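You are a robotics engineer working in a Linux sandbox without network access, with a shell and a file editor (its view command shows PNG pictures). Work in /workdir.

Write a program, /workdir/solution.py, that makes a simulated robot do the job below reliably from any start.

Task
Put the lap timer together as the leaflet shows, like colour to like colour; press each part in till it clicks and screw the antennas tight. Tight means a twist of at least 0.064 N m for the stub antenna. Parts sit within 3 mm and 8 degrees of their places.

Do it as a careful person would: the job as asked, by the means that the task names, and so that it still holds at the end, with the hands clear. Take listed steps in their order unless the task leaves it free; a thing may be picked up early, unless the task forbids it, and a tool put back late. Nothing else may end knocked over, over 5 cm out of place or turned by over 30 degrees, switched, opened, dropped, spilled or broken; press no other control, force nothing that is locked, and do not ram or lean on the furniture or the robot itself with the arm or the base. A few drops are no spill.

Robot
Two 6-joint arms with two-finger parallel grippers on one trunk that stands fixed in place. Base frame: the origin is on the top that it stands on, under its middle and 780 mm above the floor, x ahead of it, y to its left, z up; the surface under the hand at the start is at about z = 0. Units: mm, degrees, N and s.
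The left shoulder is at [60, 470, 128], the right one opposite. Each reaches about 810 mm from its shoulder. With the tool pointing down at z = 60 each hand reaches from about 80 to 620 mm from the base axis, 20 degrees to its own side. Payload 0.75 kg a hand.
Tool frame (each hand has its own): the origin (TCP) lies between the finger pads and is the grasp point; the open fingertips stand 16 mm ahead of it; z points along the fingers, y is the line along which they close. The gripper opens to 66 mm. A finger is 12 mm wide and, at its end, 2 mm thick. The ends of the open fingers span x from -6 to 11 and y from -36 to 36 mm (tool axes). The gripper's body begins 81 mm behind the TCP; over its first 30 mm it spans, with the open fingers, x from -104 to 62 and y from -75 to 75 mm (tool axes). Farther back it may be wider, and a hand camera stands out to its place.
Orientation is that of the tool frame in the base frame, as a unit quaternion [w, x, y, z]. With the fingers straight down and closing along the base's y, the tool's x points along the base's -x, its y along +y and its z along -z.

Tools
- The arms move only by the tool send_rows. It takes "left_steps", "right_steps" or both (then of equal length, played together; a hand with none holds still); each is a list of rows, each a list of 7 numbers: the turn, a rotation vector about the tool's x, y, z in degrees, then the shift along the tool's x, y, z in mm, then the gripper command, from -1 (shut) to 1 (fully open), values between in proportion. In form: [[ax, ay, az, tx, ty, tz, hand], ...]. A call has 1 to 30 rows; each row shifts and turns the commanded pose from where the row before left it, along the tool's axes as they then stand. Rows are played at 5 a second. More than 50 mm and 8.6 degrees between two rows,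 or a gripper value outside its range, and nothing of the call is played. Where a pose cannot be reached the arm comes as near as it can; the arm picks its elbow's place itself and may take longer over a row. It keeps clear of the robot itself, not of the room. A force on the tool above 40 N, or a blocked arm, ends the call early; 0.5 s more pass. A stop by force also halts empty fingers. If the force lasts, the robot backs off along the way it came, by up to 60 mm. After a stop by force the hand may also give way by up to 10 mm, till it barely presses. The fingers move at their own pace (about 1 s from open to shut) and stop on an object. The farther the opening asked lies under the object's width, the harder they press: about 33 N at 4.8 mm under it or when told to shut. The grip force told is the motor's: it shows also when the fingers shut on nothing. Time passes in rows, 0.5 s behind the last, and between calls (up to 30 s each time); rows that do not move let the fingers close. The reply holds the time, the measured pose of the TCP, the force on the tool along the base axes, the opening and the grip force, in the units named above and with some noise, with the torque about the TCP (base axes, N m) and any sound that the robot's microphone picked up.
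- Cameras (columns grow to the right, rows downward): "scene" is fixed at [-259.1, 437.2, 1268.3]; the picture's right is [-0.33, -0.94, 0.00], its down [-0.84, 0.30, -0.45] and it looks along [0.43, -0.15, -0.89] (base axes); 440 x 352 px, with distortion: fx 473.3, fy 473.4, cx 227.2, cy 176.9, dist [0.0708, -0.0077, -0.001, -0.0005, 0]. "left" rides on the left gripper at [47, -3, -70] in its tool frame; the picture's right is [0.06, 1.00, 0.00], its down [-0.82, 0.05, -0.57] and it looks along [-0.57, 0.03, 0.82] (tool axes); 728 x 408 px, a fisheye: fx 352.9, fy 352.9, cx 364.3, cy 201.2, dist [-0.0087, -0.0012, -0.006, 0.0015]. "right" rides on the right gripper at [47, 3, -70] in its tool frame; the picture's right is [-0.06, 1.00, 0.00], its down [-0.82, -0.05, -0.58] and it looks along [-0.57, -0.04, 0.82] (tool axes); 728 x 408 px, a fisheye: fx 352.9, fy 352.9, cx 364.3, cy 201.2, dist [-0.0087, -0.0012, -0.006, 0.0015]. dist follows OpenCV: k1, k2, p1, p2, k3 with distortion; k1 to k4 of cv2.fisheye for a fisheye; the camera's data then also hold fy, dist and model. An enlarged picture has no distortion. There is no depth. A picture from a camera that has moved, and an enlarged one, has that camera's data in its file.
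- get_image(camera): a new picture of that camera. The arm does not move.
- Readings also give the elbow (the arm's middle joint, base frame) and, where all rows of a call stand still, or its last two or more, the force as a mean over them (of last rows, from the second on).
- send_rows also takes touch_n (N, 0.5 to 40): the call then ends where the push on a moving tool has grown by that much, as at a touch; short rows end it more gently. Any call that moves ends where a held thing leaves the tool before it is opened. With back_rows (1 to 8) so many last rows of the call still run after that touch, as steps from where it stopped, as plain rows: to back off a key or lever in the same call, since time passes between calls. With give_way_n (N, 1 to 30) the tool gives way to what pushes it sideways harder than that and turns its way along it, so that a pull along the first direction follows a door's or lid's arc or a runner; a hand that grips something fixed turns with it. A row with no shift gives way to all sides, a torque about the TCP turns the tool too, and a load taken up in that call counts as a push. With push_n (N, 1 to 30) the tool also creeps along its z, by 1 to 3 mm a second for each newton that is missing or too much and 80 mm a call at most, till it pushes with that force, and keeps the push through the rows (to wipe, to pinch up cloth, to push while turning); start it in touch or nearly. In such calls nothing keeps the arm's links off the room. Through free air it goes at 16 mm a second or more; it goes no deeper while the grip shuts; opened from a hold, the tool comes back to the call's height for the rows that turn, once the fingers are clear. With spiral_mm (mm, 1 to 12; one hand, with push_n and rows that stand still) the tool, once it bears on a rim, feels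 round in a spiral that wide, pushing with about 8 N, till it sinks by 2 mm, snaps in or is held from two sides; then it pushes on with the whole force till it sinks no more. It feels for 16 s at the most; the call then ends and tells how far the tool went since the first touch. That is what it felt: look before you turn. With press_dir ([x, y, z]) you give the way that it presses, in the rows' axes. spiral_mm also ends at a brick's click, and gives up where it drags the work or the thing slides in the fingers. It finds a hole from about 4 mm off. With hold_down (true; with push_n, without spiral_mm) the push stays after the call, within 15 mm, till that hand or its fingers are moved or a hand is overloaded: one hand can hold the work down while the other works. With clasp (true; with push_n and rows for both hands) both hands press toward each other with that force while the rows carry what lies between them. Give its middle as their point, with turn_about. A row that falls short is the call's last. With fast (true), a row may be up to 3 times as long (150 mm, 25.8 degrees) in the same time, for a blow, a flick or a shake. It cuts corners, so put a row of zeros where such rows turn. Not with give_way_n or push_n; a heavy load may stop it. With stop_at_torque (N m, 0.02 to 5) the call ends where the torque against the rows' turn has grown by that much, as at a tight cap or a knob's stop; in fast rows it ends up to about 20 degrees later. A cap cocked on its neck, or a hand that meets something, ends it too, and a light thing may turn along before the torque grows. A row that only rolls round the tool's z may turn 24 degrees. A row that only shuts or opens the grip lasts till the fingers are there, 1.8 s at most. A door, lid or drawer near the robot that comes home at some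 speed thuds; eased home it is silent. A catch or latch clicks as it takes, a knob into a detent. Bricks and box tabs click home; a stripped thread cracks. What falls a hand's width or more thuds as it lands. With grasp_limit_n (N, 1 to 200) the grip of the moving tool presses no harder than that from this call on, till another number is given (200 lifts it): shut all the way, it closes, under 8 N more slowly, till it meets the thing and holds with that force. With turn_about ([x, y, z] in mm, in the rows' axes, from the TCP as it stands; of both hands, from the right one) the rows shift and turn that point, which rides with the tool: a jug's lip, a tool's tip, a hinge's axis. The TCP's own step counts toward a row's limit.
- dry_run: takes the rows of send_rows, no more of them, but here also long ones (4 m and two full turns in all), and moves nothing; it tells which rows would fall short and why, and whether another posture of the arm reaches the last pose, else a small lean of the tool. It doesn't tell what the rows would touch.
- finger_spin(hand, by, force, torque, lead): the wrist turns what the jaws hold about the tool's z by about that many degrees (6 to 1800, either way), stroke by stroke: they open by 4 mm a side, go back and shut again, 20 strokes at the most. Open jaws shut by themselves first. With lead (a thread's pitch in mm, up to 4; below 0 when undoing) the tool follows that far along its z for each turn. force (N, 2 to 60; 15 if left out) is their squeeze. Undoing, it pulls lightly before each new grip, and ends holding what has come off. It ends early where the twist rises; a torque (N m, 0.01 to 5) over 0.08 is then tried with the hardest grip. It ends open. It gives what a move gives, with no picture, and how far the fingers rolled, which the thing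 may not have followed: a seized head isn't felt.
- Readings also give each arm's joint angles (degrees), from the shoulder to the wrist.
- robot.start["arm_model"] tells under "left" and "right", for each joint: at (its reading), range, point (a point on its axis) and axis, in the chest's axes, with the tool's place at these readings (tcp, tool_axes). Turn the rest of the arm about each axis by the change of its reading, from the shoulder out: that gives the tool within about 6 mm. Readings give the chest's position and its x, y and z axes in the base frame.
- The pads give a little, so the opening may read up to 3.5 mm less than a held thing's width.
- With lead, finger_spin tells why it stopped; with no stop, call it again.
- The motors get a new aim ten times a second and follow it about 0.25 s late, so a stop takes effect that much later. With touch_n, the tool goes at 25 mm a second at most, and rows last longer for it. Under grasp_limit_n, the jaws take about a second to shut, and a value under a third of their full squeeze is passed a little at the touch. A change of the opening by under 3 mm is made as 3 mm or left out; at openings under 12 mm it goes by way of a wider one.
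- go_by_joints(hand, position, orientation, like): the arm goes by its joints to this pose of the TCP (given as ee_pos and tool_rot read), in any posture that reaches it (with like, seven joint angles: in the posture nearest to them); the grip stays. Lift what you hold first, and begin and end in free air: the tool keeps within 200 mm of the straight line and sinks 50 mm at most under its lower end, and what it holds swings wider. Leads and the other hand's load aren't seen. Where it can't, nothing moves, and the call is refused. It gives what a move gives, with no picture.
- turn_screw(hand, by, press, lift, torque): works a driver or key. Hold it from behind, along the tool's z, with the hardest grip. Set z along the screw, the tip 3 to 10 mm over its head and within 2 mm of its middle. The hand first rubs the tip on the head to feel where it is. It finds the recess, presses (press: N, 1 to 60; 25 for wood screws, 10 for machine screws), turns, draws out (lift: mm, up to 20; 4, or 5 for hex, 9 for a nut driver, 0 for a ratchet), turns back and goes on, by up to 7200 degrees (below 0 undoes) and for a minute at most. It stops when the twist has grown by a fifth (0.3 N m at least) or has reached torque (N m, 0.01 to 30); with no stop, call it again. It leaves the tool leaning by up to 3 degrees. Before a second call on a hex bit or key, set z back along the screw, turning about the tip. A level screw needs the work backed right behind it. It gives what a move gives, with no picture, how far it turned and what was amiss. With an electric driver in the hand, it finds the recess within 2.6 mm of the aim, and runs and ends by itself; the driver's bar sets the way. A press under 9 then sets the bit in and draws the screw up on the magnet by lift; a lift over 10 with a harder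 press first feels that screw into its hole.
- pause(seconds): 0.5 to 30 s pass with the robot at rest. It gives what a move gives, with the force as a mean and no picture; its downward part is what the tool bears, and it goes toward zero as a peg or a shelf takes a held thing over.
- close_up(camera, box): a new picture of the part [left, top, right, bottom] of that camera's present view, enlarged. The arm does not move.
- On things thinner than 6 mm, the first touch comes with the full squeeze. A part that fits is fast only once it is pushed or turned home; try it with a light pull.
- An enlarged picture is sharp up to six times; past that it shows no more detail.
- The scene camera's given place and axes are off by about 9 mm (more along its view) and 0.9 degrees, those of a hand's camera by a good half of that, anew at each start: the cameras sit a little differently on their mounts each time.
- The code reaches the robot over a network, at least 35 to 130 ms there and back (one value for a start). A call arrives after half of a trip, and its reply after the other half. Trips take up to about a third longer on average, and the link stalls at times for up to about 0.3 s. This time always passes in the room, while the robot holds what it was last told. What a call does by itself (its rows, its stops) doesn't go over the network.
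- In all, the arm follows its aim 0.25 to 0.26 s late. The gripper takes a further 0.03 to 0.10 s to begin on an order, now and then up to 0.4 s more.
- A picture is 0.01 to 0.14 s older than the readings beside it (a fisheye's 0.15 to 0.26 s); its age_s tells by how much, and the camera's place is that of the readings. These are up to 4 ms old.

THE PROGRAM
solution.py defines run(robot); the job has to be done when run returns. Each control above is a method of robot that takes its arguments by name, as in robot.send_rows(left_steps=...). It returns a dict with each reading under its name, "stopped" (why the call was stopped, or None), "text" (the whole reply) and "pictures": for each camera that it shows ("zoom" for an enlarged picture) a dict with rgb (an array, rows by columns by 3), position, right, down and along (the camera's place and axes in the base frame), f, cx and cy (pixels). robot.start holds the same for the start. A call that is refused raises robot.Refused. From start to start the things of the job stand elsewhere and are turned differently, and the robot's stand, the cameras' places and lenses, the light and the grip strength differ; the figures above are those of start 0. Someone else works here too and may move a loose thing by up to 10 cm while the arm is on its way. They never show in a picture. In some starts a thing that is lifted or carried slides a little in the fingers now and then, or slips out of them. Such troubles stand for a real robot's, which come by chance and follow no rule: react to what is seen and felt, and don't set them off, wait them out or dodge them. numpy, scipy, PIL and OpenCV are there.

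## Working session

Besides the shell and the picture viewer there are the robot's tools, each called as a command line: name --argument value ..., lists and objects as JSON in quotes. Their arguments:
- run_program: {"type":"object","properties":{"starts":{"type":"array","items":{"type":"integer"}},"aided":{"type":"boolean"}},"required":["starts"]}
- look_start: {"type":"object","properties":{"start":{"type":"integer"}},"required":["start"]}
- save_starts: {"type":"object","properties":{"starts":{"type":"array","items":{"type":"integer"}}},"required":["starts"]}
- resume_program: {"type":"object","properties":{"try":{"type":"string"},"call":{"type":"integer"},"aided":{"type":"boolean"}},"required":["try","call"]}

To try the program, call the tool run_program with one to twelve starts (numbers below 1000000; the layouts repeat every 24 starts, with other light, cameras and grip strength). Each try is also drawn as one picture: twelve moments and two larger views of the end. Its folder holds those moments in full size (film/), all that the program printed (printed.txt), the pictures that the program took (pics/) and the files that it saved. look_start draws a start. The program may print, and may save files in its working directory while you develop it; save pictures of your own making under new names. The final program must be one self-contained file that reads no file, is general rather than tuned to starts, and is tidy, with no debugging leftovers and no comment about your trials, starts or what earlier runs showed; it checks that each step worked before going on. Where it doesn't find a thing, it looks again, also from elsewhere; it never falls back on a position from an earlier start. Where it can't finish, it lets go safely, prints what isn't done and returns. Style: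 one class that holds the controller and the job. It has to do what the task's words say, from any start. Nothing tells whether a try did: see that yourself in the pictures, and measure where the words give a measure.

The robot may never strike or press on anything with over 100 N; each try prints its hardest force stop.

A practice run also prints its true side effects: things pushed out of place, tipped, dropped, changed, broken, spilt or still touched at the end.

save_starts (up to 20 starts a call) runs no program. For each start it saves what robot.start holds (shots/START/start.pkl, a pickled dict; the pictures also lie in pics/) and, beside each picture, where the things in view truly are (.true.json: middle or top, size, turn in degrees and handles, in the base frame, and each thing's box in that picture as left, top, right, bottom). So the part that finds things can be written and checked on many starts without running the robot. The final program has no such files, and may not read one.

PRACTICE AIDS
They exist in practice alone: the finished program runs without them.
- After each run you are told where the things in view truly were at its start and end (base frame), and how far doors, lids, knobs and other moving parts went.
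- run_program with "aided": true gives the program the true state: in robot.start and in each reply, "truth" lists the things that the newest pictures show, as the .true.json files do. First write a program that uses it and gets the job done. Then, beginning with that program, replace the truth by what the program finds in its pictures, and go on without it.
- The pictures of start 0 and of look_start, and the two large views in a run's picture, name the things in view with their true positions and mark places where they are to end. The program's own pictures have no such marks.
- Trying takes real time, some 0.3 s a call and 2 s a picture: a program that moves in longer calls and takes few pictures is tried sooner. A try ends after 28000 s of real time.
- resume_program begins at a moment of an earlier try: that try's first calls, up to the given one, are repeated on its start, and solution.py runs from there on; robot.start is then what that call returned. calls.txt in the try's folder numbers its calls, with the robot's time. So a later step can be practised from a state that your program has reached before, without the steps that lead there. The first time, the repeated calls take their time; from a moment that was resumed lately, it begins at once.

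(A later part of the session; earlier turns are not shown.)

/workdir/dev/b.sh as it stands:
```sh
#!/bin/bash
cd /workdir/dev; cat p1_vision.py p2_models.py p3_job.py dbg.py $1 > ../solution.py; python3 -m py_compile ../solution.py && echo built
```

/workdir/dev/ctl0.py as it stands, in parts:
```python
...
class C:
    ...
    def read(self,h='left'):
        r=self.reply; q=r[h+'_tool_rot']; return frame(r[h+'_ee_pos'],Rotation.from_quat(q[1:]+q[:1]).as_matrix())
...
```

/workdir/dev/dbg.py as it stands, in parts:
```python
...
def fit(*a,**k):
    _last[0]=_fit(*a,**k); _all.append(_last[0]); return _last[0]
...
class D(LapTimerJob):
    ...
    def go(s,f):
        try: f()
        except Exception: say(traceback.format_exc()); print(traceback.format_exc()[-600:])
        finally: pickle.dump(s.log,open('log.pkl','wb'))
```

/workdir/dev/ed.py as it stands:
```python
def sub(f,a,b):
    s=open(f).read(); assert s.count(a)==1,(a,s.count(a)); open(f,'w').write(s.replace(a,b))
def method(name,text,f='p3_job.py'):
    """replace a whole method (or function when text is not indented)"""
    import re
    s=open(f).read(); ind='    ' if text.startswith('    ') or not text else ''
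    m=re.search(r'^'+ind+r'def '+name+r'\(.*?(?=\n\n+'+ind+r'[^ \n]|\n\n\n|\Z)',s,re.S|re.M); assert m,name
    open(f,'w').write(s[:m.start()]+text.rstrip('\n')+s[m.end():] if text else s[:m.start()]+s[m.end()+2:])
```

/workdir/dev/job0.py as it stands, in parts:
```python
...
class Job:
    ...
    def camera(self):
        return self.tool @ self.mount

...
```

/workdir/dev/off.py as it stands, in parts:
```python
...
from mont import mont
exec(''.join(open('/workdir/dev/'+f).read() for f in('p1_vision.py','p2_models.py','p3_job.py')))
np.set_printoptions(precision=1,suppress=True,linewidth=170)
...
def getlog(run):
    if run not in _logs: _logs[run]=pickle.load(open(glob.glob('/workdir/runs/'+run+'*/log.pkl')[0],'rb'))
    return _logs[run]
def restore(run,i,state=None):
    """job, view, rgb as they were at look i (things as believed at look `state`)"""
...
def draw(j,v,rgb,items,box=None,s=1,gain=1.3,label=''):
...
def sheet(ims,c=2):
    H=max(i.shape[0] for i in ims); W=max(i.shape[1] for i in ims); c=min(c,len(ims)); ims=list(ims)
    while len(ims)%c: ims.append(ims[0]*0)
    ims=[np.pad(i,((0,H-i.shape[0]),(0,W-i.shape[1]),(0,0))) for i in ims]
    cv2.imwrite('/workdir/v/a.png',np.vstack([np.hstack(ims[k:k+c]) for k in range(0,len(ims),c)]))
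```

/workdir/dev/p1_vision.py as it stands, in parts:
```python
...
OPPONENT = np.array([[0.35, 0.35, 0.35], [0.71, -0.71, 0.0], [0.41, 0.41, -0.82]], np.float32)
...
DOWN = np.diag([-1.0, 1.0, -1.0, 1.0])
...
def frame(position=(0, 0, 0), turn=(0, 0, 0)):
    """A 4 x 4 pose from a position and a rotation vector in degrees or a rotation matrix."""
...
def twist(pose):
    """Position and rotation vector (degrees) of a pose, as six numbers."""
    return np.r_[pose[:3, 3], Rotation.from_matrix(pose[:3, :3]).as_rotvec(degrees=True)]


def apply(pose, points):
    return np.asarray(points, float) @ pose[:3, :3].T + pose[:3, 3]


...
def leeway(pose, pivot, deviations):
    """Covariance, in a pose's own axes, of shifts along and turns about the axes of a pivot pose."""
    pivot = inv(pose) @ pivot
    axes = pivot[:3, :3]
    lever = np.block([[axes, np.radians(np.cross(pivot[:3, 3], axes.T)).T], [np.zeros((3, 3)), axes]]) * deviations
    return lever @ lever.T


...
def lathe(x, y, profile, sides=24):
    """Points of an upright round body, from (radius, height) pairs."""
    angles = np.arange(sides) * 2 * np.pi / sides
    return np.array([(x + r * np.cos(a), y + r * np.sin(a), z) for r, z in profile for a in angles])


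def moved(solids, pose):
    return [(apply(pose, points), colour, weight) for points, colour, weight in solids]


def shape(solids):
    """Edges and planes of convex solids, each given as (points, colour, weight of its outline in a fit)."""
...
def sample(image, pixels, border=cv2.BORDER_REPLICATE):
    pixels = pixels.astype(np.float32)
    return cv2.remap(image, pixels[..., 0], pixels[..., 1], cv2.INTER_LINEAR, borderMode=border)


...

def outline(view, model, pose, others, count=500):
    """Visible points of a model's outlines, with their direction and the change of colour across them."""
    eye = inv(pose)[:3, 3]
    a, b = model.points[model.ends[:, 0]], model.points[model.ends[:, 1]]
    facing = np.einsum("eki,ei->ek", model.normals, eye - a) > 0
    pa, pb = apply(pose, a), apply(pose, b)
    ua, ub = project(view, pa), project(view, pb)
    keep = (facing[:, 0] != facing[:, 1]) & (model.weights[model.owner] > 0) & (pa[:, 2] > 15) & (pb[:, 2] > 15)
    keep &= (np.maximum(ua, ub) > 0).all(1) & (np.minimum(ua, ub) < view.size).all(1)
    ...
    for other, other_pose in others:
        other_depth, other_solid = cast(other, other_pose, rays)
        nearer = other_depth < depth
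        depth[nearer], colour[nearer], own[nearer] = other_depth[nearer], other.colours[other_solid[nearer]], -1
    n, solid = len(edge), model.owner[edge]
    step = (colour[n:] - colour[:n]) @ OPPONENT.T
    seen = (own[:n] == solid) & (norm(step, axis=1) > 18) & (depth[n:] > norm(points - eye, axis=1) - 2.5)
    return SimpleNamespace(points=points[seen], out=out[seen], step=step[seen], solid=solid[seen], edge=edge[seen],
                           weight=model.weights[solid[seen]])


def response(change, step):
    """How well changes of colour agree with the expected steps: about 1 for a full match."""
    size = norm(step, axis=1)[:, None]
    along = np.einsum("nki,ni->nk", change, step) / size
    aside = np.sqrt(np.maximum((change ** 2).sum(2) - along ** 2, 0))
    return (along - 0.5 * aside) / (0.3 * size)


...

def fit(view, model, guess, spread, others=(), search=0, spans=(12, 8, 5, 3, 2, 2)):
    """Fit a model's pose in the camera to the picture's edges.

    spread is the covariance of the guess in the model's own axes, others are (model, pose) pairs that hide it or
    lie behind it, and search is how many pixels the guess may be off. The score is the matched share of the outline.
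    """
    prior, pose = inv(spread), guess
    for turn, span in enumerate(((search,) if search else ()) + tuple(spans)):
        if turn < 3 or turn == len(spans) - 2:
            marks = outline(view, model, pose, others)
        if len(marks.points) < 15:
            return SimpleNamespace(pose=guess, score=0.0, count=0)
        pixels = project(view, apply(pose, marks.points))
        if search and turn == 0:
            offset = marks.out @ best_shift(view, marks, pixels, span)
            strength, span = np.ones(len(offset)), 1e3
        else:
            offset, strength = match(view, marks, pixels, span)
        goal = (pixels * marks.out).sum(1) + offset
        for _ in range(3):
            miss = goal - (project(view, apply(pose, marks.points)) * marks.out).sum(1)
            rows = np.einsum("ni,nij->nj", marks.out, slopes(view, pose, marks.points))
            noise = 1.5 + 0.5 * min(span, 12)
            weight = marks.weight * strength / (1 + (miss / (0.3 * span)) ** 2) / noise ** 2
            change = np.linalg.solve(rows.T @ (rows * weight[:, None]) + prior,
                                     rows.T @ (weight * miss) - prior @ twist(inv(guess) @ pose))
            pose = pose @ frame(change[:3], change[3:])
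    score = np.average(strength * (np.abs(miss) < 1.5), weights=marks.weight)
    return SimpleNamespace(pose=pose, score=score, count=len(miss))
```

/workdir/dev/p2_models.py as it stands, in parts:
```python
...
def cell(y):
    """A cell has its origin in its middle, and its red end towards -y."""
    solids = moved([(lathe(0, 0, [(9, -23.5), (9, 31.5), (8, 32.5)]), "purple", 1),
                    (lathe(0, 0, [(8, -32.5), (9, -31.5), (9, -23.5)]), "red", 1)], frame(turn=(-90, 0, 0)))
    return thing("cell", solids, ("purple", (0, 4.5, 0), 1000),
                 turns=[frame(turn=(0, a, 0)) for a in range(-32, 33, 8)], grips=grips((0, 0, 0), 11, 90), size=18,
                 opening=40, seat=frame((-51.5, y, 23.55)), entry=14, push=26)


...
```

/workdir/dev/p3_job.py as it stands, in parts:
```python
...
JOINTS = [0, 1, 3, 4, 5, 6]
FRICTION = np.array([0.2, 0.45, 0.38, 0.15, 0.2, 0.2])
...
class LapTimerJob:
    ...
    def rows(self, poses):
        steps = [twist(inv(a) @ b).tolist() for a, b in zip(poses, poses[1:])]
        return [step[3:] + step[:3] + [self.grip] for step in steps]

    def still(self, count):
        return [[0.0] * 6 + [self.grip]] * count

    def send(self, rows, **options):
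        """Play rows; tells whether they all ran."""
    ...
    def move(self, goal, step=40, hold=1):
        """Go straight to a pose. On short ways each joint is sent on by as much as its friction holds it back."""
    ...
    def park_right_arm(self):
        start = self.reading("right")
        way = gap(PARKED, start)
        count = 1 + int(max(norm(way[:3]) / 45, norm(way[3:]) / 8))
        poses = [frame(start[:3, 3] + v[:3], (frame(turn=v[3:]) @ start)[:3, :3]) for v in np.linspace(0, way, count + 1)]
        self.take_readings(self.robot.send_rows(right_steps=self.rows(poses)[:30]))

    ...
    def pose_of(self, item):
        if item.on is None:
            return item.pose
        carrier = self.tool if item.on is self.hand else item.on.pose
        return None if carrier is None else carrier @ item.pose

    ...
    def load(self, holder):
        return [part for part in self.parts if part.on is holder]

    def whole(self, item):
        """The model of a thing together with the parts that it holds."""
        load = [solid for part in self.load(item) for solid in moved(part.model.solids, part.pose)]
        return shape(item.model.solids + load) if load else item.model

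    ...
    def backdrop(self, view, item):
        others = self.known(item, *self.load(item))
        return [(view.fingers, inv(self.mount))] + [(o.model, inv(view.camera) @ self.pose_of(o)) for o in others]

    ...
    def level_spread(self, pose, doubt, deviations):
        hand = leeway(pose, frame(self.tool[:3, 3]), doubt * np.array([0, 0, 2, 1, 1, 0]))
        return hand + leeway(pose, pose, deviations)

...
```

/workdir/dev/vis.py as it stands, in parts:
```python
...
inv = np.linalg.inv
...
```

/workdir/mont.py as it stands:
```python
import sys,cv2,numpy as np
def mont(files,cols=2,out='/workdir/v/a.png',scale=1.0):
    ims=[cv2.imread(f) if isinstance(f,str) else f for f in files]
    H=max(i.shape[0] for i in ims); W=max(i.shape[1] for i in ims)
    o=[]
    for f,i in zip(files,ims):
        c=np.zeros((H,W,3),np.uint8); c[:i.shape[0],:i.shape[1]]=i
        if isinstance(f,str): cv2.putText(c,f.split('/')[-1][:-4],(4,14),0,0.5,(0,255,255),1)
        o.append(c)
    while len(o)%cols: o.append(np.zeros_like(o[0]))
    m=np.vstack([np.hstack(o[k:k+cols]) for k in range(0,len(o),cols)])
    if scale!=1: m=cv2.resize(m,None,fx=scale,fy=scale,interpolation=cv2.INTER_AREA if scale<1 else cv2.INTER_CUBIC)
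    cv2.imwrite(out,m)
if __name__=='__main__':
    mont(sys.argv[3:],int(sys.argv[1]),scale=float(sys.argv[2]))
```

View /workdir/v/a.png

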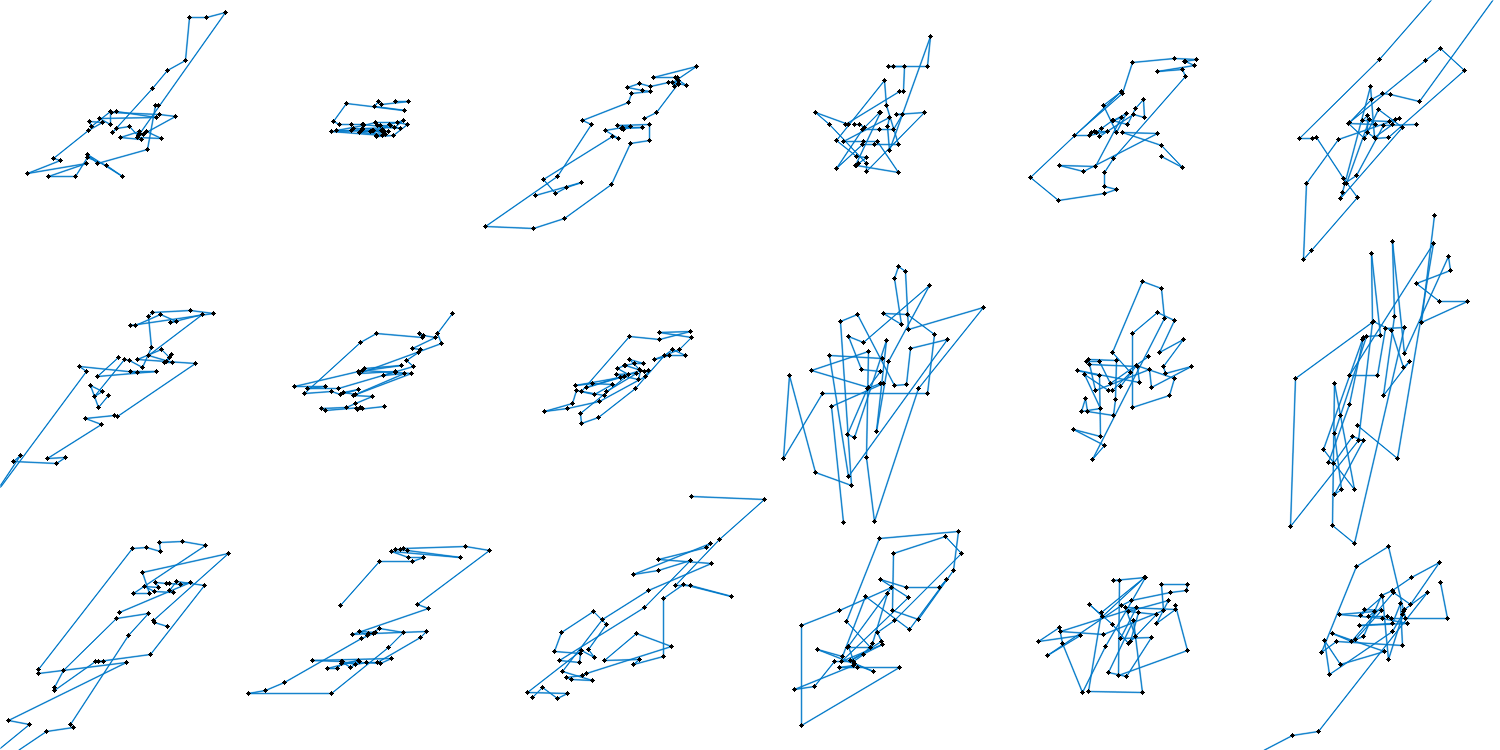

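```bash
cd /workdir/dev; python3 - <<'E'
from off import *
D=pickle.load(open('/workdir/runs/021_start22/fr.pkl','rb'))
np.set_printoptions(precision=2,suppress=True,linewidth=200,sign=' ',floatmode='fixed')
for k in range(46,66):
    r=D[k]; print(r['d'],r['m'],(r['q']-D[k-1]['q'])[JOINTS])
np.set_printoptions(precision=7)
l=getlog('020_start22')[10]; print({k:v for k,v in l['pic'].items() if k!='rgb'})
s=pickle.load(open('/workdir/shots/0/start.pkl','rb')); print(s['left_ee_pos'],s['left_tool_rot'],s['arm_model']['left']['range'])
E
```

```text
[-0.13 -0.37 -0.11 -0.06 -0.23 -0.08] [-0.11 -0.04  0.12  0.52 -0.16 -0.64] [-0.10  0.00  0.10  0.30  0.00 -0.40]
[ 0.36  0.07  0.16  0.24 -0.07  0.28] [ 0.03  0.02 -0.04  0.10  0.13  0.12] [ 0.10  0.10  0.00  0.10  0.00  0.20]
[-0.16 -0.09 -0.10 -0.01 -0.08 -0.17] [-0.00 -0.00  0.00  0.00 -0.00 -0.00] [ 0.00  0.00  0.00 -0.10  0.00  0.00]
[ 0.04  0.06 -0.12 -0.06  0.02 -0.14] [-0.01  0.02 -0.02 -0.02 -0.02  0.11] [ 0.00  0.00 -0.10  0.00  0.00  0.10]
[-0.35 -0.48 -0.08 -0.09  0.29  0.21] [ 0.04 -0.02 -0.04 -0.20  0.07  0.09] [ 0.00  0.00 -0.10 -0.10  0.10  0.00]
[ 0.05 -0.06  0.13  0.03  0.01 -0.01] [-0.03  0.03 -0.06 -0.02 -0.09  0.08] [ 0.00 -0.10  0.00  0.00 -0.20  0.00]
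[-0.60  0.35 -0.54  0.14 -0.37 -0.27] [-0.79  0.01 -0.45  0.44  0.07 -0.58] [-0.80  0.10 -0.50  0.30  0.10 -0.30]
[ 0.20  0.12  0.01 -0.04  0.13 -0.07] [ 0.28  0.06 -0.11 -0.41 -0.03  0.67] [ 0.30  0.00  0.00 -0.30 -0.10  0.40]
[-0.04  0.23  0.19  0.05  0.00  0.01] [-0.03  0.09  0.06  0.32 -0.37 -0.45] [ 0.00  0.10  0.00  0.20 -0.30 -0.20]
[ 0.25 -0.27  0.42  0.18 -0.16 -0.07] [ 0.07 -0.02  0.34  0.10 -0.07 -0.24] [ 0.00  0.00  0.40  0.30  0.00 -0.50]
[ 0.05  0.78  0.33 -0.30  0.19  0.15] [ 0.03  0.30  0.38 -0.26 -0.10  0.20] [ 0.00  0.30  0.30 -0.10  0.00  0.20]
[-0.10 -0.21  0.10 -0.07 -0.07 -0.04] [-0.01  0.02  0.07  0.03 -0.08 -0.04] [ 0.00  0.10  0.10 -0.10  0.00  0.00]
[ 0.32 -0.45  0.14  0.05  0.44 -0.07] [ 0.21  0.02 -0.07 -0.15  0.85  0.23] [ 0.20  0.00  0.00  0.00  0.60  0.10]
[-0.10  0.02 -0.18  0.09 -0.02 -0.11] [ 0.03  0.03  0.01 -0.01  0.18  0.05] [ 0.00  0.00  0.00  0.00  0.30  0.00]
[ 0.18  0.50 -0.17 -0.05 -0.11 -0.46] [ 0.01  0.01 -0.05 -0.07  0.06 -0.36] [ 0.00  0.00 -0.10 -0.10  0.00 -0.40]
[ 0.02 -0.58  0.29 -0.26 -0.18 -0.03] [-0.01 -0.07  0.11  0.08 -0.42 -0.89] [ 0.00  0.00  0.00  0.10 -0.30 -0.70]
[ 0.47 -0.87  0.13  0.26  0.11  0.41] [ 0.32 -0.21  0.14  0.08 -0.12  0.52] [ 0.30 -0.20  0.20  0.10 -0.20  0.30]
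[-0.35  0.42 -0.36 -0.01 -0.11  0.08] [ 0.02  0.01  0.05 -0.48 -0.11  0.70] [ 0.00 -0.10  0.10 -0.40 -0.10  0.70]
[ 0.15 -0.24  0.36  0.04 -0.03 -0.01] [ 0.06 -0.02  0.01 -0.29 -0.00  0.41] [ 0.00  0.00  0.00 -0.10  0.00  0.20]
[ 0.04  0.42 -0.35  0.20 -0.14  0.05] [-0.05 -0.02 -0.04  0.61  0.05 -0.51] [ 0.00  0.00 -0.10  0.40  0.00 -0.20]
{'position': array([ 316.2000000,  342.1000000,  144.1000000]), 'right': array([-0.1044000,  0.9928000, -0.0588000]), 'down': array([ 0.8043000,  0.1190000,  0.5822000]), 'along': array([ 0.5850000,  0.0136000, -0.8110000]), 'f': 525.6, 'cx': 364.6, 'cy': 390.9, 'age_s': 0.172}
[333.4, 387.5, 256.2] [-0.006, 0.001, 1.0, 0.003] [[-175.0, 175.0], [-104.0, 70.0], [0.0, 0.0], [2.0, 178.0], [-175.0, 175.0], [-105.0, 126.0], [-175.0, 175.0]]
```

```bash
cd /workdir/dev; cat > x3.py <<'E'
def run(robot):
    j=D(robot)
    def f():
        j.park_right_arm(); data=[]
        for spot,yaw,pitch in (((315,310,100),0,0),((380,240,90),-50,-24)):
            j.move(frame(spot,(0,0,yaw))@DOWN@frame(turn=(0,pitch,0)),hold=4)
            for axis,n in ((0,1),(1,1),(0,4)):
                tr=[]
                for sgn in [1]*12+[-1]*14:
                    start=j.read; goal=frame(np.eye(3)[axis]*0.6*sgn/n)@start
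                    j.send(j.rows([start,goal])*n+j.still(1)); tr.append(np.r_[twist(j.read@DOWN),np.array(j.reply['left_joint angles'])[JOINTS],j.reply['left_force']])
                data.append(np.array(tr))
        pickle.dump(data,open('fr.pkl','wb'))
    j.go(f)
E
./b.sh x3.py
```

```text
built
```

run_program --starts '[22]'

```text
start 22: the program ran to its end; ended at 191 s after 159 calls; force stops 0; side effects: none; picture: runs/022_start22/film.png
truly, at the start (base frame, mm): red receiver card middle [261.0, 65.0, 24.0], turned -92.0 degrees; yellow receiver card middle [264.0, 157.0, 24.0], turned -92.0 degrees; green receiver card middle [259.0, 19.0, 24.0], turned -92.0 degrees; blue receiver card middle [263.0, 111.0, 24.0], turned -92.0 degrees; processor card middle [309.0, 128.0, 24.0], turned -92.0 degrees; round beeper middle [564.0, 86.0, 11.0], turned -19.0 degrees; purple cell middle [335.0, 413.0, 9.0], turned -33.0 degrees; purple cell middle [199.0, 109.0, 9.0], turned 79.0 degrees; timer hood middle [325.0, 532.0, 32.0], turned -179.0 degrees; stub antenna middle [424.0, 150.0, 39.0], turned -92.0 degrees; stub antenna middle [422.0, 104.0, 39.0], turned -92.0 degrees; stub antenna middle [420.0, 58.0, 39.0], turned -92.0 degrees; stub antenna middle [418.0, 12.0, 39.0], turned -92.0 degrees; timer parts rack middle [340.0, 85.0, 10.0], turned -92.0 degrees; timer base middle [347.0, 290.0, 18.0], turned -90.0 degrees; timer leaflet middle [595.0, 366.0, 133.0], turned -91.0 degrees
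truly, at the end (base frame, mm): red receiver card middle [261.0, 65.0, 24.0], turned -92.0 degrees; yellow receiver card middle [264.0, 157.0, 24.0], turned -92.0 degrees; green receiver card middle [259.0, 19.0, 24.0], turned -92.0 degrees; blue receiver card middle [263.0, 111.0, 24.0], turned -92.0 degrees; processor card middle [309.0, 128.0, 24.0], turned -92.0 degrees; round beeper middle [564.0, 86.0, 11.0], turned -19.0 degrees; purple cell middle [335.0, 413.0, 9.0], turned -33.0 degrees; purple cell middle [199.0, 109.0, 9.0], turned 79.0 degrees; timer hood middle [325.0, 532.0, 32.0], turned -179.0 degrees; stub antenna middle [424.0, 150.0, 39.0], turned -92.0 degrees; stub antenna middle [422.0, 104.0, 39.0], turned -92.0 degrees; stub antenna middle [420.0, 58.0, 39.0], turned -92.0 degrees; stub antenna middle [418.0, 12.0, 39.0], turned -92.0 degrees; timer base middle [347.0, 290.0, 18.0], turned -90.0 degrees; timer parts rack middle [340.0, 85.0, 10.0], turned -92.0 degrees; timer leaflet middle [595.0, 366.0, 133.0], turned -91.0 degrees
```

```bash
cd /workdir/dev; python3 - <<'E'
from off import *
D=pickle.load(open('/workdir/runs/022_start22/fr.pkl','rb'))
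np.set_printoptions(precision=1,suppress=True,linewidth=220,sign=' ',floatmode='fixed')
for k,name in ((0,'x1'),(1,'y1'),(3,'x1'),(4,'y1'),(5,'x4')):
    t=D[k]-D[k][0]; print(name)
    for c,n in ((0,'x'),(1,'y'),(2,'z'),(6,'j1'),(7,'j2'),(8,'j3'),(9,'j4'),(10,'j5'),(11,'j6')):
        if k>=3 or c<3: print('%2s'%n,' '.join('%.1f'%v for v in t[:,c]).replace('-0.0','0').replace('0.0','0').replace('0.','.'))
E
```

```text
x1
 x 0 -.1 -.3 -.2 -.6 0 .5 .8 1.0 1.3 2.4 3.6 3.8 3.9 3.9 3.9 3.9 3.6 3.5 2.6 2.5 1.4 1.3 .1 -.1 -.2
 y 0 .1 .8 .7 1.0 .7 .3 .4 .4 -.1 .5 .8 .7 .7 .6 .6 .6 0 .1 -.2 -.1 .2 .2 .7 .8 .9
 z 0 0 -.1 0 .2 .4 .4 .5 .6 1.0 1.2 1.5 1.7 1.8 1.8 1.8 1.8 1.8 1.8 1.4 1.3 .6 .5 0 -.1 -.1
y1
 x 0 -1.2 -1.3 -2.0 -2.0 -2.0 -2.0 -2.0 -1.9 -1.9 -1.3 -1.5 -1.6 -1.7 -1.8 -1.8 -1.8 -2.6 -2.9 -3.0 -3.1 -3.2 -3.3 -3.4 -3.5 -3.2
 y 0 .5 .6 .8 1.0 1.3 1.5 1.7 2.3 2.8 4.3 5.0 5.1 5.1 5.2 5.1 5.1 4.3 3.2 2.9 2.6 2.1 1.5 1.1 .8 -.3
 z 0 -.7 -.7 -1.1 -.3 -.2 -.4 -.4 .7 .6 .3 .5 .4 .4 .4 .5 .5 .6 .6 .7 .7 .9 1.0 1.2 1.3 1.8
x1
 x 0 -.3 -.3 -.3 -.2 .6 .8 1.1 1.2 1.9 2.9 3.7 3.7 3.8 3.9 3.6 3.4 3.2 3.1 2.0 1.9 1.5 .3 -.3 -.8 -2.8
 y 0 .4 .3 0 0 1.0 .9 1.7 1.6 1.0 .5 .4 .3 .2 .2 -.1 0 .1 .5 .8 .9 .6 1.1 1.5 1.4 1.3
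 z 0 -.9 -1.0 -2.0 -2.0 -2.1 -2.0 -1.8 -2.1 -2.6 -2.9 -2.1 -2.2 -2.1 -2.1 -2.1 -2.3 -2.5 -2.8 -3.5 -3.6 -3.7 -5.1 -5.8 -6.2 -5.7
j1 0 0 0 0 0 -.2 -.2 -.4 -.4 -.4 -.4 -.5 -.5 -.5 -.5 -.4 -.4 -.4 -.4 -.4 -.4 -.3 -.3 -.2 -.2 0
j2 0 0 .1 .3 .3 .3 .3 .3 .4 .6 .8 .8 .8 .9 .9 .9 .8 .8 .8 .8 .8 .8 .8 .8 .7 .4
j3 0 0 0 0 -.1 -.1 -.1 -.2 -.2 -.4 -.6 -.7 -.8 -.8 -.8 -.8 -.7 -.7 -.7 -.5 -.5 -.4 -.2 0 .1 .4
j4 0 0 .1 .1 .1 .2 .2 .3 .3 .3 .3 .4 .4 .4 .4 .4 .4 .4 .4 .4 .4 .4 .4 .3 .3 .1
j5 0 0 0 0 0 0 .1 .1 .2 .2 .2 .3 .3 .3 .3 .3 .3 .3 .3 .3 .3 .2 .2 .2 .1 .1
j6 0 0 -.1 -.2 -.2 -.4 -.4 -.7 -.7 -.7 -.7 -.8 -.9 -.9 -.7 -.5 -.5 -.5 -.5 -.5 -.5 -.4 -.4 -.3 -.3 .1
y1
 x 0 -.2 -.2 -.3 0 .2 .1 .2 .3 .2 0 .4 .3 .3 .1 -.5 -1.1 -1.2 -1.2 -1.2 -1.7 -1.7 -1.5 -1.4 -1.3 -1.8
 y 0 .1 .1 .2 .8 1.2 1.3 1.8 2.1 3.5 4.0 4.5 4.6 4.6 4.7 4.0 3.6 3.6 3.6 3.6 2.6 2.3 2.2 2.1 1.7 .5
 z 0 0 0 0 0 .1 .1 0 -.1 .4 .1 .3 .3 .3 .4 .2 .2 .2 .2 .3 .6 .8 1.0 1.2 1.4 1.5
j1 0 0 0 0 -.1 -.1 -.2 -.3 -.4 -.5 -.6 -.7 -.7 -.7 -.7 -.6 -.5 -.4 -.4 -.4 -.2 -.2 -.1 -.1 -.1 .1
j2 0 0 0 -.1 -.1 -.1 -.1 -.1 -.2 -.4 -.4 -.4 -.4 -.5 -.5 -.5 -.5 -.5 -.6 -.6 -.6 -.6 -.6 -.6 -.6 -.6
j3 0 0 0 .1 .1 .1 .1 .2 .2 .4 .5 .5 .5 .5 .6 .6 .6 .6 .6 .6 .6 .6 .5 .5 .5 .4
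j4 0 0 0 0 .1 .1 .2 .3 .4 .5 .6 .6 .6 .6 .6 .5 .4 .4 .4 .4 .2 .2 .2 .2 .1 0
j5 0 0 0 0 0 0 0 0 0 0 0 0 0 0 0 0 0 0 0 0 0 0 0 0 0 -.1
j6 0 0 -.1 -.1 -.4 -.6 -.8 -.9 -1.1 -1.2 -1.4 -1.5 -1.5 -1.5 -1.3 -1.1 -.9 -.9 -.8 -.8 -.4 -.3 -.3 -.3 -.2 0
x4
 x 0 .1 .2 .4 1.5 1.7 2.2 3.4 3.7 3.8 4.0 4.6 4.7 4.8 4.9 5.5 5.5 5.3 4.9 4.6 4.0 3.7 3.4 2.8 2.0 1.7
 y 0 -.6 -.7 -.9 -1.5 -1.6 -1.1 -2.0 -2.1 -2.2 -2.4 -2.2 -2.3 -2.4 -2.4 -2.6 -2.5 -2.5 -2.2 -2.2 -1.9 -2.0 -2.0 -1.8 -1.1 -1.0
 z 0 .6 .8 .5 1.6 1.8 1.8 2.3 2.6 2.8 3.1 3.5 3.6 3.7 3.7 4.0 3.9 3.7 3.0 2.7 2.1 1.9 1.7 .6 0 -.2
j1 0 0 0 0 0 -.1 -.2 -.2 -.2 -.2 -.2 -.3 -.3 -.3 -.3 -.3 -.3 -.3 -.3 -.3 -.3 -.2 -.2 -.2 -.2 -.2
j2 0 0 0 .1 .1 .2 .2 .4 .4 .4 .4 .4 .5 .5 .5 .5 .5 .5 .5 .5 .5 .5 .5 .5 .4 .4
j3 0 -.2 -.3 -.4 -.7 -.7 -.8 -1.0 -1.1 -1.2 -1.3 -1.4 -1.5 -1.5 -1.5 -1.5 -1.5 -1.5 -1.3 -1.3 -1.2 -1.1 -1.1 -.8 -.7 -.6
j4 0 .2 .2 .2 .2 .2 .3 .3 .3 .3 .3 .3 .3 .3 .3 .3 .3 .4 .4 .4 .4 .3 .3 .3 .3 .3
j5 0 .1 .1 .3 .4 .5 .6 .6 .6 .7 .8 .9 1.0 1.0 .9 .8 .8 .8 .6 .6 .6 .6 .6 .4 .4 .4
j6 0 -.1 -.1 -.1 -.1 -.1 -.4 -.4 -.4 -.4 -.4 -.4 -.4 -.4 -.3 -.3 -.4 -.4 -.3 -.3 -.3 -.2 -.2 -.2 -.2 -.2
```

```bash
cd /workdir/dev; cat > t8.py <<'E'
from off import *
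from scipy.optimize import minimize
D=pickle.load(open('/workdir/runs/021_start22/fr.pkl','rb'))
np.set_printoptions(precision=2,suppress=True)
def pred(R,F,al):
    s=np.zeros(6); E=[]
    for r in R:
        d,m=r['d'],r['m']
        free=s+d*(1-al); p=d-(np.clip(free,-F,F)-s)
        E.append(np.r_[(r['J']@(m-p))[:3],m-p]); s=np.clip(s+d-m,-F,F)
    return np.array(E)[4:]
def allE(F,al): return np.vstack([pred(D[45*s:45*s+45],F,al) for s in range(3)])
print('now',allE(FRICTION,0).std(0))
for al in (0,0.1,0.2,0.3):
    F=FRICTION.copy()
    for k in range(6):
        g=np.arange(0.02,0.9,0.02); F[k]=g[np.argmin([allE(np.where(np.arange(6)==k,v,F),al)[:,3+k].std() for v in g])]
    print(al,F,allE(F,al).std(0))
E=allE(F,0.1); print(np.corrcoef(E[:,3:].T))
sz=np.array([norm((r['J']@r['d'])[:3]) for s in range(3) for r in D[45*s+4:45*s+45]]); e=norm(E[:,:3],axis=1)
for a,b in ((0,1),(1,2),(2,4),(4,20)): print(a,b,((sz>a)&(sz<b)).sum(),e[(sz>a)&(sz<b)].mean())
E
python3 t8.py
```

```text
now [0.71 0.73 1.12 0.1  0.12 0.16 0.18 0.16 0.28]
0 [0.18 0.6  0.32 0.14 0.3  0.06] [0.72 0.71 0.98 0.1  0.1  0.16 0.18 0.15 0.28]
0.1 [0.18 0.6  0.32 0.14 0.3  0.06] [0.72 0.7  0.97 0.1  0.1  0.16 0.18 0.15 0.28]
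0.2 [0.2  0.6  0.6  0.14 0.32 0.14] [0.72 0.65 1.06 0.1  0.11 0.16 0.18 0.15 0.28]
0.3 [0.18 0.6  0.66 0.14 0.32 0.14] [0.73 0.64 1.12 0.1  0.13 0.15 0.18 0.16 0.28]
[[ 1.   -0.01  0.07 -0.43  0.07  0.4 ]
 [-0.01  1.   -0.09  0.05  0.01 -0.03]
 [ 0.07 -0.09  1.    0.02 -0.46  0.03]
 [-0.43  0.05  0.02  1.   -0.09 -0.75]
 [ 0.07  0.01 -0.46 -0.09  1.    0.1 ]
 [ 0.4  -0.03  0.03 -0.75  0.1   1.  ]]
0 1 18 0.4044334960658839
1 2 25 0.7331110266604354
2 4 40 0.9786448301209928
4 20 40 1.7964454523660887
```

```bash
cd /workdir/dev; cat > t8.py <<'E'
from off import *
D=pickle.load(open('/workdir/runs/021_start22/fr.pkl','rb'))
np.set_printoptions(precision=2,suppress=True)
A=[];b=[]
for s in range(3):
  for k in range(45*s+2,45*s+45):
    r=D[k]
    if D[k-1]['m2'] is not None: continue
    J=r['J'].copy(); J[:3]*=180/np.pi/1000
    A.append(inv(J.T)[:3]*np.radians(r['d']-r['m'])); b.append(np.array(r['F'])-D[k-1]['F'])
A=np.vstack(A); b=np.concatenate(b); k=np.linalg.lstsq(A,-b,rcond=None)[0]; print(k,np.std(b),np.std(A@k+b))
for s in range(3):
    J=D[45*s+5]['J'].copy(); J[:3]*=180/np.pi/1000; C=(J@np.diag(1/np.abs(k))@J.T)[:3,:3]*1000; print(C)
E
python3 t8.py
```

```text
[ 22.75  95.8   69.54  -1.76 -42.32  -4.77] 2.661846664328938 2.1074389958464126
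[[ 8.03  8.74  1.16]
 [ 8.74 16.56 -0.73]
 [ 1.16 -0.73  1.95]]
[[ 5.77  5.4   1.15]
 [ 5.4  11.35 -2.32]
 [ 1.15 -2.32  3.67]]
[[28.76  8.23  0.6 ]
 [ 8.23  4.51 -1.14]
 [ 0.6  -1.14  3.64]]
```

```bash
cd /workdir/dev; cat > t9.py <<'E'
from off import *
from scipy.optimize import minimize
np.set_printoptions(precision=2,suppress=True)
V=[]
for i in (114,115,116,117,121,122,127):
    j,v,rgb=restore('020_start22',i,115); V.append((j,v,rgb))
def model(p):
    r,rr,b,bev=p
    return shape(moved([(lathe(0,0,[(r,b),(r,32.5-bev),(r-bev,32.5)]),"purple",1),(lathe(0,0,[(rr-bev,-32.5),(rr,-32.5+bev),(rr,b)]),"red",1)],frame(turn=(-90,0,0))))
def ev(p,show=False):
    M=model(p); S=[]; ims=[]
    for j,v,rgb in V:
        c=j.parts[6]; pose=getattr(j,'p0',c.pose)
        f=fit(v,M,inv(v.camera)@pose,leeway(pose,pose,(10,10,4,4,4,8)),j.backdrop(v,c),0 if hasattr(j,'p0') else 40); S.append(f.score)
        if not hasattr(j,'p0'): j.p0=v.camera@f.pose
        if show: c.model=M; c.pose=v.camera@f.pose; print(twist(c.pose),f.score); ims.append(draw(j,v,rgb,[c],box=(250,60,260,500),s=1.4))
    if show: sheet([ims[k] for k in (2,3,5,6)],4)
    return -np.mean(S)
p=np.array([9,9,-23.5,1.]); print(ev(p))
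for it in range(2):
    for k,st in ((2,0.5),(3,0.25),(0,0.1),(1,0.1)):
        c=[p+np.eye(4)[k]*st*n for n in range(-3,4)]; e=[ev(x) for x in c]; p=c[np.argmin(e)]; print(k,np.array(e),p)
ev(p,True)
E
python3 t9.py
```

```text
-0.5714541213572089
2 [-0.56 -0.56 -0.57 -0.57 -0.58 -0.6  -0.62] [  9.   9. -22.   1.]
3 [-0.6  -0.61 -0.62 -0.62 -0.62 -0.62 -0.62] [  9.   9. -22.   1.]
0 [-0.53 -0.57 -0.6  -0.62 -0.63 -0.64 -0.65] [  9.3   9.  -22.    1. ]
1 [-0.6  -0.61 -0.64 -0.65 -0.65 -0.64 -0.64] [  9.3   9.  -22.    1. ]
2 [-0.59 -0.61 -0.64 -0.65 -0.61 -0.59 -0.59] [  9.3   9.  -22.    1. ]
3 [-0.62 -0.63 -0.64 -0.65 -0.65 -0.64 -0.63] [  9.3   9.  -22.    1. ]
0 [-0.62 -0.63 -0.64 -0.65 -0.63 -0.56 -0.53] [  9.3   9.  -22.    1. ]
1 [-0.6  -0.61 -0.64 -0.65 -0.65 -0.64 -0.64] [  9.3   9.  -22.    1. ]
[335.8  408.74   4.64   1.51  -0.43  59.84] 0.8959203190800399
[334.17 409.33   7.34   3.27  -3.63  60.02] 0.8775832977374196
[334.39 410.04   6.29  -2.28   1.76  60.54] 0.7602464960383636
[334.35 410.64   6.46  -2.82   0.67  60.67] 0.4076917807486956
[333.97 410.15   7.06   2.23  -4.27  60.37] 0.7864770043721374
[334.77 410.7    6.18  -1.35   0.05  60.69] 0.4120742529026031
[334.95 410.42   6.69  -0.62  -0.33  60.64] 0.3943607518527999
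```

View /workdir/v/a.png

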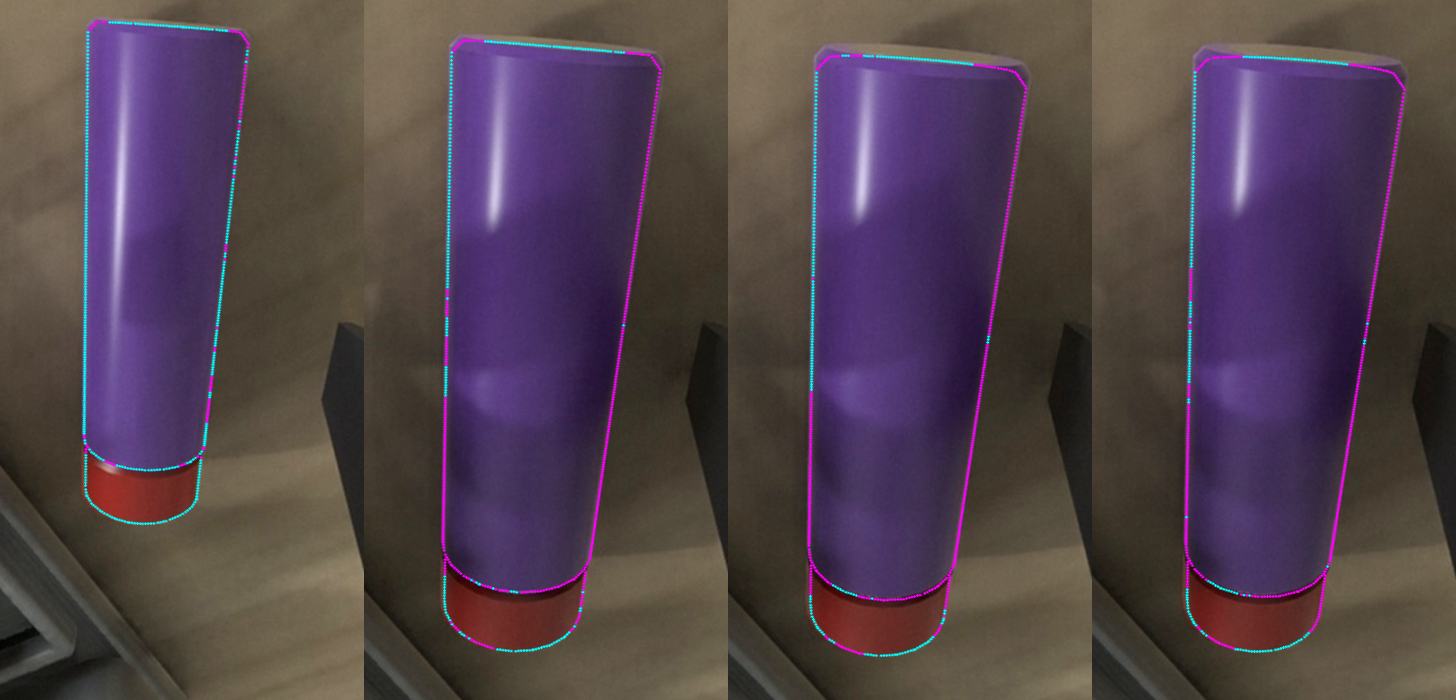

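```bash
cd /workdir/dev; python3 - <<'E'
from ed import *
sub('p2_models.py','''[(lathe(0, 0, [(9, -23.5), (9, 31.5), (8, 32.5)]), "purple", 1),
                    (lathe(0, 0, [(8, -32.5), (9, -31.5), (9, -23.5)]), "red", 1)]''','''[(lathe(0, 0, [(9, -22.3), (9, 31.8), (8.3, 32.5)]), "purple", 1),
                    (lathe(0, 0, [(8.2, -32.5), (9.1, -31.6), (9.1, -22.3)]), "red", 1)]''')
E
cat > t10.py <<'E'
import off
from off import *
np.set_printoptions(precision=2,suppress=True)
cases=[]
for r,kind,idx in (('020_start22','base',(9,13,20,35,60,70,85,88,97,110)),('020_start3','base',(10,23,33,35,38,42)),('020_start22','held',(9,13,20,35,60,70,85,88,95)),('020_start3','held',(10,23,32,33)),
                   ('020_start22',6,(115,116,117,122,127)),('020_start22','rack',(5,7,31,33,45,66))):
    for i in idx:
        j,v,rgb=restore(r,i,115 if kind==6 else None); it=j.parts[kind] if kind==6 else getattr(j,kind)
        if it is None: continue
        cases.append((str(kind),j,v,it))
def make(w,th,lim):
    def match(view, marks, pixels, span):
        offsets = np.arange(-span - w - 1, span + w + 2)
        profile = sample(view.tones, pixels[:, None] + offsets[:, None] * marks.out[:, None])
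        light=np.clip(marks.light/(profile[:,:,0].mean(1)+1),1,lim)
        strength = response(profile[:, 2*w:] - profile[:, :-2*w], marks.step)*0.3/th*light[:,None]
        left, mid, right = strength[:, :-2], strength[:, 1:-1], strength[:, 2:]
        peaks = np.where((mid >= left) & (mid > right), np.clip(mid, 0, 1.5), 0); o=offsets[w+1:-w-1]
        best = (np.sqrt(peaks) * np.exp(-0.5 * (o / span) ** 2)).argmax(1)
        rows = np.arange(len(best))
        left, mid, right, peak = (v[rows, best] for v in (left, mid, right, peaks))
        fine = np.clip(0.5 * (left - right) / np.minimum(left - 2 * mid + right, -1e-6), -0.5, 0.5)
        return o[best] + fine, np.clip((peak - 0.15) / 0.35, 0, 1)
    return match
src=open('p1_vision.py').read()
a=src.index('def outline'); b=src.index('def response'); exec(src[a:b].replace('weight=model.weights[solid[seen]])','weight=model.weights[solid[seen]],light=(colour[n:]+colour[:n])[seen]@OPPONENT[0]/2)'),off.__dict__)
fsrc=src[src.index('def fit('):]
for w,th,lim,tol in ((1,0.3,1,'1.5'),(1,0.3,1,'1+0.2*view.f/apply(pose,marks.points)[:,2]'),(2,0.4,1,'1+0.2*view.f/apply(pose,marks.points)[:,2]'),(2,0.45,2,'1+0.2*view.f/apply(pose,marks.points)[:,2]'),(2,0.35,1.5,'1+0.2*view.f/apply(pose,marks.points)[:,2]')):
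    off.match=make(w,th,lim); exec(fsrc.replace('< 1.5','< '+tol).replace('3, 2, 2','3, 3, 3' if tol!='1.5' else '3, 2, 2'),off.__dict__); rng=np.random.default_rng(0); T={}; Fa={}
    for kind,j,v,it in cases:
        pose=j.pose_of(it); big=kind in('base','rack'); M=j.whole(it); bd=j.backdrop(v,it)
        sp=lambda p: j.level_spread(p,0.6,(15,15,0.1,0.05,0.05,5)) if big else leeway(p,p,(3,3,3,2,2,3))
        T.setdefault(kind,[]).append(off.fit(v,M,inv(v.camera)@pose,sp(pose),bd,40).score)
        for k in range(3):
            a=rng.uniform(0,6.3); d=rng.uniform(45,100) if big else rng.uniform(20,35); p=frame((d*np.cos(a),d*np.sin(a),0))@pose
            Fa.setdefault(kind,[]).append(off.fit(v,M,inv(v.camera)@p,sp(p),bd,20).score)
    print(w,th,lim,tol[:4],*['%s true %.2f/%.2f false %.2f/%.2f |'%(k,min(T[k]),np.mean(T[k]),np.mean(Fa[k]),max(Fa[k])) for k in T])
E
python3 t10.py
```

```text
1 0.3 1 1.5 base true 0.46/0.73 false 0.07/0.35 | held true 0.41/0.61 false 0.13/0.52 | 6 true 0.33/0.53 false 0.06/0.29 | rack true 0.64/0.75 false 0.06/0.19 |
1 0.3 1 1+0. base true 0.55/0.76 false 0.07/0.35 | held true 0.51/0.68 false 0.15/0.56 | 6 true 0.37/0.56 false 0.06/0.30 | rack true 0.68/0.78 false 0.06/0.20 |
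2 0.4 1 1+0. base true 0.55/0.78 false 0.08/0.36 | held true 0.55/0.74 false 0.16/0.54 | 6 true 0.60/0.75 false 0.07/0.38 | rack true 0.68/0.78 false 0.07/0.21 |
2 0.45 2 1+0. base true 0.60/0.82 false 0.09/0.38 | held true 0.57/0.76 false 0.16/0.52 | 6 true 0.84/0.90 false 0.08/0.50 | rack true 0.68/0.80 false 0.07/0.22 |
2 0.35 1.5 1+0. base true 0.58/0.82 false 0.09/0.37 | held true 0.57/0.77 false 0.18/0.58 | 6 true 0.85/0.91 false 0.08/0.50 | rack true 0.69/0.80 false 0.07/0.16 |
```

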